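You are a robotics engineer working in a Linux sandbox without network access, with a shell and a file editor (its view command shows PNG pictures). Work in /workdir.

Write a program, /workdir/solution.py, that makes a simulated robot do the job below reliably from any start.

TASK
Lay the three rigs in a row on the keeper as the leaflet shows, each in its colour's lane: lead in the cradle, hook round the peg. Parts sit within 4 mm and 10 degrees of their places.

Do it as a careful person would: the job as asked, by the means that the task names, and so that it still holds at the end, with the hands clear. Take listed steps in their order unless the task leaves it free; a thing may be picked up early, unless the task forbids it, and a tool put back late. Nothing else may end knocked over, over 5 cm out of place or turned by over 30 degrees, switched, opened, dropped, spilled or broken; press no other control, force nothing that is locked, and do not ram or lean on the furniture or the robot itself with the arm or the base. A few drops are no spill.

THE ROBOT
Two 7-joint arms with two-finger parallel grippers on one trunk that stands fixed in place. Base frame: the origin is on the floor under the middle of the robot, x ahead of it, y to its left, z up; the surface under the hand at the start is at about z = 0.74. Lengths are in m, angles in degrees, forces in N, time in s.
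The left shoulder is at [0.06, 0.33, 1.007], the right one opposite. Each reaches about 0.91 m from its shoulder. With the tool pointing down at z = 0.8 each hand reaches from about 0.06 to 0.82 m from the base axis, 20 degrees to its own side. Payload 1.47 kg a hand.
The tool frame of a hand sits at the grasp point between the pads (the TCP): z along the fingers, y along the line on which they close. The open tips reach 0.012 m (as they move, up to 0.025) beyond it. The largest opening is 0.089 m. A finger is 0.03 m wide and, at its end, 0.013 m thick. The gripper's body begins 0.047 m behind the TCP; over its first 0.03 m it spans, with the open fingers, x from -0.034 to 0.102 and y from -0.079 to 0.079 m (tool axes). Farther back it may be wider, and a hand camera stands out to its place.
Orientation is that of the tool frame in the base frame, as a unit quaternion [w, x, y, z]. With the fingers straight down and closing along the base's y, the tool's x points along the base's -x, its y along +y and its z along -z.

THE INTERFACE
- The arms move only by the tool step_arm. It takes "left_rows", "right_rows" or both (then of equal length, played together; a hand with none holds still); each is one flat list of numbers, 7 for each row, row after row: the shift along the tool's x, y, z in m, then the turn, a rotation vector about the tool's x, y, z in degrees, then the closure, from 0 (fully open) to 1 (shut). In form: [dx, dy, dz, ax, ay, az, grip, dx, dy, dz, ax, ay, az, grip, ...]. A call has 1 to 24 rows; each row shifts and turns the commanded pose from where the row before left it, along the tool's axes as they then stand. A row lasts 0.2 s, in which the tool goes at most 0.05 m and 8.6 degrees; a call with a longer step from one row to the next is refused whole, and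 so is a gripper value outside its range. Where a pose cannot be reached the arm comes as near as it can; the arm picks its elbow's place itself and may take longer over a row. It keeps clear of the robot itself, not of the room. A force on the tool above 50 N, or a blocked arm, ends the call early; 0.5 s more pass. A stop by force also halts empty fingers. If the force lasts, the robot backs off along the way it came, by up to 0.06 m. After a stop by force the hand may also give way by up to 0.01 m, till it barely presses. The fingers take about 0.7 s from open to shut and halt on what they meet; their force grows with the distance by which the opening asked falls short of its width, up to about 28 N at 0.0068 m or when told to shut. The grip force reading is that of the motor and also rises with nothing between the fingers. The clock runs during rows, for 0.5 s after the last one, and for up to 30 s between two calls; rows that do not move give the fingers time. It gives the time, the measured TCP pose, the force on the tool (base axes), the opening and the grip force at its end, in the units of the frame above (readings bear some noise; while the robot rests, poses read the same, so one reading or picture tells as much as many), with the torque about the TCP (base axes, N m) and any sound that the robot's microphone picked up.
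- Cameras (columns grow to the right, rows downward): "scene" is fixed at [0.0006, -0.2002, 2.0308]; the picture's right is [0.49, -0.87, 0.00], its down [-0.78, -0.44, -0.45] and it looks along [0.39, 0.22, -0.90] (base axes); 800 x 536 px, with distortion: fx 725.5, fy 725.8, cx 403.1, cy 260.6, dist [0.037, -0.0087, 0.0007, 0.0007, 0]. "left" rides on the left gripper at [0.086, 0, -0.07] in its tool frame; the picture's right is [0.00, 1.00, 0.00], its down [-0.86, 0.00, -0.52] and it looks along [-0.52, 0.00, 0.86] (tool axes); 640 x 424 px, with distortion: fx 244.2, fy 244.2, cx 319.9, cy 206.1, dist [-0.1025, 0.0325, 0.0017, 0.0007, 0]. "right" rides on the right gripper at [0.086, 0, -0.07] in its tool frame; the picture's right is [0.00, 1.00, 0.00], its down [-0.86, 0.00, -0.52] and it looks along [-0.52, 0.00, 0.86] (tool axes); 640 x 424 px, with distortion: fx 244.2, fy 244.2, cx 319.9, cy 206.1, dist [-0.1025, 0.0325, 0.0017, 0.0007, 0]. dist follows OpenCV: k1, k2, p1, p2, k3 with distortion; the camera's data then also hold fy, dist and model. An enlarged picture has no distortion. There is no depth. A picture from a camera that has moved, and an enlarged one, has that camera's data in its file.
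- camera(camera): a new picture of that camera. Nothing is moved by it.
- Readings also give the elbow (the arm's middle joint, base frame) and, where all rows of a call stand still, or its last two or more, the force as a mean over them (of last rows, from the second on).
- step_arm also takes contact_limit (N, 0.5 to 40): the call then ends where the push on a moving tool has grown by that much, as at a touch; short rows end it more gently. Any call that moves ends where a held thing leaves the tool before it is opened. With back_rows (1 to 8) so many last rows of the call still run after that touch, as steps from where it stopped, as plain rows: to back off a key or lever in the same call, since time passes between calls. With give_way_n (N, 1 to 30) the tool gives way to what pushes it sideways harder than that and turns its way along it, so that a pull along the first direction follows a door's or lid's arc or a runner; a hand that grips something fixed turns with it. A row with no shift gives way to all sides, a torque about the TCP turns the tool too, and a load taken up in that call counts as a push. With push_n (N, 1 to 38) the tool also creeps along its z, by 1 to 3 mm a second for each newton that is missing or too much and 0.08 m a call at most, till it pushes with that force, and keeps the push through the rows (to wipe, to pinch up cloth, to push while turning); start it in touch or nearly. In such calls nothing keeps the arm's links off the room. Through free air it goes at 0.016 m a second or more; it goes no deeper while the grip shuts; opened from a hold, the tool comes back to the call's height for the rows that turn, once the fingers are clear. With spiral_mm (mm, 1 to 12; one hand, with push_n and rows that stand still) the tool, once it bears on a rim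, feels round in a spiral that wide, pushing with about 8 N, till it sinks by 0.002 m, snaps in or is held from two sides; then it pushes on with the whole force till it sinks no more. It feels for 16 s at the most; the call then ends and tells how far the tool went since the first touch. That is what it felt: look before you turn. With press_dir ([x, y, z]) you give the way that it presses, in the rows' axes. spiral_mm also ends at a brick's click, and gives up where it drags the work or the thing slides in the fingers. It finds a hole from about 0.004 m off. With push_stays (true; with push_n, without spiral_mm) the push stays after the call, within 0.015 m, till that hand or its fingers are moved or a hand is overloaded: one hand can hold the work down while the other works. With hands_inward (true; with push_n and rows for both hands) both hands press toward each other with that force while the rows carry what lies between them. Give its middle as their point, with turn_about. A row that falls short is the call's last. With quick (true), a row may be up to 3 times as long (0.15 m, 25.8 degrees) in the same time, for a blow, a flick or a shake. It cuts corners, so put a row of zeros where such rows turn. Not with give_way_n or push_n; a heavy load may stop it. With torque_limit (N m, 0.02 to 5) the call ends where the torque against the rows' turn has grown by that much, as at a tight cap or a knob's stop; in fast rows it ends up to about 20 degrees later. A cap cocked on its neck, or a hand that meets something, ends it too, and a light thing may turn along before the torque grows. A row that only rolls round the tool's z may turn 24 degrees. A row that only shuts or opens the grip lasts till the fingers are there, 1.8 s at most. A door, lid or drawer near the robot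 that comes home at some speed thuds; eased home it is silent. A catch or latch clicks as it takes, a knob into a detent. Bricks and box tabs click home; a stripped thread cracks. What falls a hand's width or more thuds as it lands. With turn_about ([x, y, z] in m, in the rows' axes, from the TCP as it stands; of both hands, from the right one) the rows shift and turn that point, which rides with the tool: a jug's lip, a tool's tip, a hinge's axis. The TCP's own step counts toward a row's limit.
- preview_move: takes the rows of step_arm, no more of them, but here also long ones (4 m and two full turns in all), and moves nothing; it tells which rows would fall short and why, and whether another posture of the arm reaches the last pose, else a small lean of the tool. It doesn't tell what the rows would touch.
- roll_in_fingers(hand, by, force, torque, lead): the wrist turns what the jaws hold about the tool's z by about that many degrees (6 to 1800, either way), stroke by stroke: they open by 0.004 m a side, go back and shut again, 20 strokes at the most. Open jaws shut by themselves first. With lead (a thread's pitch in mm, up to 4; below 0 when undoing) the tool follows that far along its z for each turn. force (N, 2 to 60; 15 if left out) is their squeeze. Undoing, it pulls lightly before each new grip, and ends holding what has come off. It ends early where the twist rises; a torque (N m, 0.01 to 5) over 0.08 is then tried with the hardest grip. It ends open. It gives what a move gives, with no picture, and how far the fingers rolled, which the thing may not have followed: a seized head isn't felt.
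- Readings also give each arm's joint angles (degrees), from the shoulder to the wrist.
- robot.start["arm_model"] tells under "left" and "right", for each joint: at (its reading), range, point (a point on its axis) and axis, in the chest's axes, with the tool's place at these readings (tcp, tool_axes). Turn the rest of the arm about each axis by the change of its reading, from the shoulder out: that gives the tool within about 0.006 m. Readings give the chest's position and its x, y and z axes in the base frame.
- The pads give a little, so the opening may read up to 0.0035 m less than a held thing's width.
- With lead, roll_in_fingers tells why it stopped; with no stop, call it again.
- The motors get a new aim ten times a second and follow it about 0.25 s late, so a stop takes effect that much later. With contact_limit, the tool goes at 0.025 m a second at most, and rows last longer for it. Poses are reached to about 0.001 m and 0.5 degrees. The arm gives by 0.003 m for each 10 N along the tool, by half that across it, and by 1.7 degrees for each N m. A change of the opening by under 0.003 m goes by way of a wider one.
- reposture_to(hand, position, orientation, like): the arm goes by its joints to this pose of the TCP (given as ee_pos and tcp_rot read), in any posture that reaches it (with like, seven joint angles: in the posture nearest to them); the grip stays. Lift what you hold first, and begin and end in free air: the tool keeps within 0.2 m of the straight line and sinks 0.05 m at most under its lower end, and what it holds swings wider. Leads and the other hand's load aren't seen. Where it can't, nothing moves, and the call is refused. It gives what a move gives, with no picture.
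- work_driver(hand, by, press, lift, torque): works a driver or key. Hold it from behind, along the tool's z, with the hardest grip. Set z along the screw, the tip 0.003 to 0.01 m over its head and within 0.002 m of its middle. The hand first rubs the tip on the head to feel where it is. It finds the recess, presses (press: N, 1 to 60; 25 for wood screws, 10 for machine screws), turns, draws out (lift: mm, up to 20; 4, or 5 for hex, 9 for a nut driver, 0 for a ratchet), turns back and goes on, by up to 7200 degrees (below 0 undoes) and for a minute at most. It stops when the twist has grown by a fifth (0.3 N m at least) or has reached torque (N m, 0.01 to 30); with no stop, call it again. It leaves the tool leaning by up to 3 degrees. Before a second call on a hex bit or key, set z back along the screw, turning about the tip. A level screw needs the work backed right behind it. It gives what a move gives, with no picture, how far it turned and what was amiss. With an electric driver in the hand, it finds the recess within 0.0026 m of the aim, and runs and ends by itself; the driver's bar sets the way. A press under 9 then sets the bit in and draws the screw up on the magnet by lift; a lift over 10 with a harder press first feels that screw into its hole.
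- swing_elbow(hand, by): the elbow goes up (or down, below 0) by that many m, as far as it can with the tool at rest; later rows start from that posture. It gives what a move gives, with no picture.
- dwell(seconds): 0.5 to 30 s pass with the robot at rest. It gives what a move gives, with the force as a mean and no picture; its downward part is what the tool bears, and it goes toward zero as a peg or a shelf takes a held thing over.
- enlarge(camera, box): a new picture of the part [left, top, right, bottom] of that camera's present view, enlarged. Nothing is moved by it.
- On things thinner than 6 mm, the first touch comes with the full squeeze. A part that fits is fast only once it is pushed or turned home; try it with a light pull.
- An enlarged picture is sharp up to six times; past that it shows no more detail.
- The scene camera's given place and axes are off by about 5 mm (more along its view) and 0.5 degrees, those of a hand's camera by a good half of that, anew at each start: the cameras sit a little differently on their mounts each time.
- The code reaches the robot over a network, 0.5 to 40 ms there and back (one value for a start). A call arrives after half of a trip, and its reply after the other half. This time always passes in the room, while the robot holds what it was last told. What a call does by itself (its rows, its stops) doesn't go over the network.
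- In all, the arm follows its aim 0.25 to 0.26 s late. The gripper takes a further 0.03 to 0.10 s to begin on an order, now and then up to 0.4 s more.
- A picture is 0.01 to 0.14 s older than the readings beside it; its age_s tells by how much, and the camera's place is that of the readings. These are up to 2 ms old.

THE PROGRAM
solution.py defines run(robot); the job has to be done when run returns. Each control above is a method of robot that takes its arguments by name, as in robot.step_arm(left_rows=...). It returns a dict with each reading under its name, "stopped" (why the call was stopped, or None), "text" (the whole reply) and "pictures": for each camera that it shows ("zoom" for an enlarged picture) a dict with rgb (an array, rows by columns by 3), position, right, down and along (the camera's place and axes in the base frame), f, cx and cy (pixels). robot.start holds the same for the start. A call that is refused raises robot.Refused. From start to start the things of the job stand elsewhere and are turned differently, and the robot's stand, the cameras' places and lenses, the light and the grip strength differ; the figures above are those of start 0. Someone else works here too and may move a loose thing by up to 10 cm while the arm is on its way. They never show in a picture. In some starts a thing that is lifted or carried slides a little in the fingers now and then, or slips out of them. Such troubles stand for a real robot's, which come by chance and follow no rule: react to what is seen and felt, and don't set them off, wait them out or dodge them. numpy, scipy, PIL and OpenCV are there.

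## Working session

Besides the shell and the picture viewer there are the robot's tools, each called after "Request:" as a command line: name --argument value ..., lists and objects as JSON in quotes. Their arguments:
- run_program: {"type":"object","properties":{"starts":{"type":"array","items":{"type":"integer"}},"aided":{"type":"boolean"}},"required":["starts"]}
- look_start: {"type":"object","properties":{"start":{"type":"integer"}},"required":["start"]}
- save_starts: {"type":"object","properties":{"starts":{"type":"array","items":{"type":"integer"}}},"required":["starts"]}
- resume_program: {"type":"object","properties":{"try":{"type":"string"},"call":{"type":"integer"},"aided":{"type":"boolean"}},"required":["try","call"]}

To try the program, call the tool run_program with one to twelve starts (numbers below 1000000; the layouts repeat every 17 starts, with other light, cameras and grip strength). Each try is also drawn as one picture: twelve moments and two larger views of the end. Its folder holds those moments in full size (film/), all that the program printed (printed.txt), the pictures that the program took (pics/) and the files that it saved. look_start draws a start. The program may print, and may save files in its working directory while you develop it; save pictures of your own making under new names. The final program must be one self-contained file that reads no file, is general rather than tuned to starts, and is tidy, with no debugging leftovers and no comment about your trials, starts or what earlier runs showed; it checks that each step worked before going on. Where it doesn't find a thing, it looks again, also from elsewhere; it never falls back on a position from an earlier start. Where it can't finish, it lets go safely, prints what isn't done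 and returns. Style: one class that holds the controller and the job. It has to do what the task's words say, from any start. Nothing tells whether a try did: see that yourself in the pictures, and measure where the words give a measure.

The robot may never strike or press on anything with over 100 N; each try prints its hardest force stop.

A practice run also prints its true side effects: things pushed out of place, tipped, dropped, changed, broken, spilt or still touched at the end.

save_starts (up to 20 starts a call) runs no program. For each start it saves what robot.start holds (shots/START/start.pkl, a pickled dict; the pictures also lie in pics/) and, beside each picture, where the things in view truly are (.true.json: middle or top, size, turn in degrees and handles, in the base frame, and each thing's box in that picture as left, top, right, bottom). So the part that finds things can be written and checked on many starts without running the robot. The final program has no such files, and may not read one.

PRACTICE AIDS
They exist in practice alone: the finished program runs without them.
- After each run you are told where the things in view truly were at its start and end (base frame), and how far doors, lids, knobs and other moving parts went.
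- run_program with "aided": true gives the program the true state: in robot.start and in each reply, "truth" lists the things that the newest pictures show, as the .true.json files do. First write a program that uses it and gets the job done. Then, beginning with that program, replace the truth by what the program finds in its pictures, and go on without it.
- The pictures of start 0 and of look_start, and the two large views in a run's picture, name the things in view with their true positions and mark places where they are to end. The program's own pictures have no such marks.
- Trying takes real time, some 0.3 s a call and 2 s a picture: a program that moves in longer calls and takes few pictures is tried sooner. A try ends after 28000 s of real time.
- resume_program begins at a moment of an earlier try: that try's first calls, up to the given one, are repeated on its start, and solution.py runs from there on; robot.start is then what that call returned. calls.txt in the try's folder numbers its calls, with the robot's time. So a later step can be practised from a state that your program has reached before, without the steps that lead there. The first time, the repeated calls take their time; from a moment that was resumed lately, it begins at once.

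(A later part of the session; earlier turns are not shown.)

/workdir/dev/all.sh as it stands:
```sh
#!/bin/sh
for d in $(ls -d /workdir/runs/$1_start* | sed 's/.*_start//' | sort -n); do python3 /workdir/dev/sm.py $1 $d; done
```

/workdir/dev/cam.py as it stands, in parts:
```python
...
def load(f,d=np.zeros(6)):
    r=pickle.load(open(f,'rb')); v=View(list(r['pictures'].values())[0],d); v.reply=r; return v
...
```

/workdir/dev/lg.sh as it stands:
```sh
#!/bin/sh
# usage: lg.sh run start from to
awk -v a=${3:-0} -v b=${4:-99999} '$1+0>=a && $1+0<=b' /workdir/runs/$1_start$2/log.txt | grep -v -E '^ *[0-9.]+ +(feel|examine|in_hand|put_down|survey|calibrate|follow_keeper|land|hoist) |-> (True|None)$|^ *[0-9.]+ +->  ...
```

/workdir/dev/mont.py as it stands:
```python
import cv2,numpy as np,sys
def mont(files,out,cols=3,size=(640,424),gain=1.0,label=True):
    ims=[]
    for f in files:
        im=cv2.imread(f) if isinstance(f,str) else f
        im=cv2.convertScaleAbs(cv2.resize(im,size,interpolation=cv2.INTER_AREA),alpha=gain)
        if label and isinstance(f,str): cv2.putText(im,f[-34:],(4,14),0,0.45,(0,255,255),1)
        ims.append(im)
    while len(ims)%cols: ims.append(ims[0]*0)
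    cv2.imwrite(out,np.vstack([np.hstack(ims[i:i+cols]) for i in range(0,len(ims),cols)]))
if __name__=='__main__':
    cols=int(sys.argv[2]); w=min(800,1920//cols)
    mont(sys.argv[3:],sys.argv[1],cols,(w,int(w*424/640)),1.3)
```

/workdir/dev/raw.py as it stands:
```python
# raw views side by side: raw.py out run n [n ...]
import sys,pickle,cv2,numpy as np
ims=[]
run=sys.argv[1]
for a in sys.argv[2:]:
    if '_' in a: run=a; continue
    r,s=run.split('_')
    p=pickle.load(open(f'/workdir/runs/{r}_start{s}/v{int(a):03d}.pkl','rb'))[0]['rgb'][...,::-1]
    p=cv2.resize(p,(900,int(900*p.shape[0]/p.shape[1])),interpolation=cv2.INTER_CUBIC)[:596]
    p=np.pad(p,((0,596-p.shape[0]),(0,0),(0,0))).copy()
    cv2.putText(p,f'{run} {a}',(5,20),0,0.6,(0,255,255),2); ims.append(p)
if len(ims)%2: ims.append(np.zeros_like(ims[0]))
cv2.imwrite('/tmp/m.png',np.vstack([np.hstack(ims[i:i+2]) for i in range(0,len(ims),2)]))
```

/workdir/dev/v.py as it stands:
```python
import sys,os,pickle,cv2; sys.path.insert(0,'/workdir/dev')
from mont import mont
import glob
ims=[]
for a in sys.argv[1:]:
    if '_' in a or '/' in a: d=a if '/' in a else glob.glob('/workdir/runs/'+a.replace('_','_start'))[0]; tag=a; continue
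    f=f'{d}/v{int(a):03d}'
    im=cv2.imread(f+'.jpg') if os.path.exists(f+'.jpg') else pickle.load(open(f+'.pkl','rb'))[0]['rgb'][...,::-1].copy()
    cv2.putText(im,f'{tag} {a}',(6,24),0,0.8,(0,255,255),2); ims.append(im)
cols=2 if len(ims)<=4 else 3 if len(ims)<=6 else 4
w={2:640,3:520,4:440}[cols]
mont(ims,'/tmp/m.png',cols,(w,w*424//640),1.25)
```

```bash
cd /workdir; dev/all.sh 023 | cut -c1-2500
```

```text
14: cal-right |26 survey:r |40 fetch:rh |96 lead:r ring0/t180 ok[90 t180] |136 hook:r roll_over |157 hook:r ok[89 t0] ok[90 t180] |209 survey:y |220 fetch:yh |277 lead:y EXAM-NONE(v33) |287 survey:y |296 lead:y drag MISS(v40) |320 lead:y ring-60/t60 shift |348 fetch:yh |437 lead:y ring0/t0 ok[90 t0] |479 hook:y ok[90 t0] ok[90 t0] |533 survey:b |543 fetch:bh |598 lead:b ring0/t0 ok[90 t0] |637 hook:b ok[89 t0] ok[90 t0] ok[90 t180] ok[90 t0] ok[90 t0] ok[90 t0] ok[90 t0] ok[89 t0] END 734
17: cal-right |25 survey:r |36 fetch:rh |96 lead:r ring60/t119 shift |131 fetch:rh SLIP HOIST-FAIL abandon |154 survey:r |166 lead:r ring60/t120 shift |201 fetch:rh |252 lead:r ring0/t180 ok[89 t180] |292 hook:r ok[92 t0] ok[89 t180] |346 survey:y |357 fetch:yh |420 lead:y ring60/t60 shift |454 fetch:yh |508 lead:y ring0/t0 BAD(v69)[90 t14] |558 nudge:yl ok[90 t0] |572 hook:y ok[88 t0] ok[90 t0] |625 survey:b |636 fetch:bh |694 lead:b SLIP shift |718 survey:b |724 lead:b ring60/t59 shift |753 fetch:bh |804 lead:b ring60/t39 shift |836 fetch:bh |903 lead:b ring0/t0 ok[89 t0] |942 hook:b drag MISS(v112) |968 hook:b roll_over |988 hook:b drag MISS(v116) |1022 hook:b roll_over |1038 hook:b ok[91 t0] ok[89 t0] ok[89 t180] ok[92 t0] ok[90 t0] ok[88 t0] ok[89 t0] ok[91 t0] END 1135
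20: cal-right |25 survey:r |37 fetch:rh cal-left drag MISS(v13) |73 fetch:rh drag MISS(v15) |100 fetch:rl drag MISS(v17) |130 fetch:rl aside LEFT |178 fetch:rh EXAM-NONE(v21) |189 survey:r |198 fetch:rh |255 lead:r ring0/t0 BAD(v39)[90 t16] |312 nudge:rl BAD(v48)[90 t14] |339 nudge:rl BAD(v57)[89 t11] |365 nudge:rl ok[90 t0] |379 hook:r roll_over |396 hook:r roll_over |416 hook:r SIDE(v66) |455 hook:r ok[90 t0] ok[90 t0] |502 survey:y ON:76yes |514 fetch:bh aside |566 survey:y ONLY(lead) |596 fetch:yl EXAM-NONE(v92) |609 survey:y ONLY(lead) |645 fetch:yl EXAM-NONE(v106) drag SHORT17 |666 survey:y |691 fetch:yl EXAM-NONE(v118) |705 survey:y |723 fetch:yl EXAM-NONE(v127) |734 survey:y |749 fetch:yh drag MISS(v134) |774 fetch:yh |828 lead:y ring60/t120 shift |862 fetch:yh |916 lead:y ring0/t180 ok[90 t180] |955 hook:y ok[91 t1] ok[90 t180] |1011 survey:b |1021 fetch:bh SIDE(v163) shift |1047 fetch:bh |1100 lead:b ring-60/t60 shift |1131 fetch:bh |1182 lead:b ring0/t0 ok[90 t0] |1219 hook:b ok[91 t0] ok[90 t0] ok[90 t0] ok[90 t0] ok[90 t180] ok[91 t1] ok[90 t0] ok[91 t0] END 1324
25: cal-right |24 survey:r |37 fetch:rh |99 lead:r ring0/t0 ok[90 t7] |140 hook:r ok[90 t0] ok[90 t7] |192 survey:y |204 fetch:yh cal-left SIDE(v33) shift |247 fetch:yh SIDE(v35) shift |276 fetch:yl SIDE(v37) shift |309 fetch:yl |358 lead:y ring0/t0 ok[89 t0] |394 hook:y |426 hook:y roll_over |443 hook:y roll_over |463 hook:y ok[89 t0] ok[88 t0] |515 survey:b |526 fetch:bh |590 lead:b ring60/t60 shift |626 fetch:bh SLIP HOIST-FAIL abandon |659 survey:b |688 lead:b shift |720 lead:b EXAM-NONE(v87) |739 survey:b |747 lead:b EXAM-NONE(v93) |758 survey:b |765 fetch:bh EXAM-NONE(v97) |772 survey:b ONLY(lead) |793 fetch:bl EXAM-NONE(v107) drag SHORT22 |814 survey:b ONLY(lead) |848 fetch:bl EXAM-NONE(v121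) |863 survey:b ONLY(lead) |900 fetch:bl EXAM-NONE(v135) drag SHORT21 |934 survey:b ONLY(lead) |972 fetch:bl MISS(v149) |996 survey:b ONLY(lead) |1017 fetch:bl MISS(v159) |1045 survey:b ONLY(lead) |1066 fetch:bl EXAM-NONE(v169) |1078 survey:b ONLY(lead) |1112 fetch:bl EXAM-NONE(v183) drag SHORT21 |1136 survey:b ONLY(lead) |1175 fetch:bl EXAM-NONE(v197) |1190 survey:b ONLY(lead) |1223 fetch:bl EXAM-NONE(v211) drag SHORT20 |1247 survey:b ONLY(lead) |1282 fetch:bl EXAM-NONE(v225) |1296 survey:b ONLY(lead) |1331 fetch:bl EXAM-NONE(v239) drag SHORT21 |1367 survey:b ONLY(lead) |1401 fetch:bl EXAM-NONE(v253) |1415 survey:b ONLY(lead) |1449 fetch:bl EXAM-NONE(v267) drag SHORT20 |1474 survey:b ONLY(lead) |1508 fetch:bl EXAM-NONE(v281) |1522 survey:b ONLY(lead) |1558 fetch:bl EXAM-NONE(v295) drag SHORT20 |1582 survey:b ONLY(lead) |1614 fetch:bl EXAM-NONE(v309) |1629 survey:b ONLY(lead) |1665 fetch:bl EXAM-NONE(v323) drag SHORT21 |1689 survey:b if self.state['clock'] > CAP: raise TimeoutError TimeoutError END 1702
```

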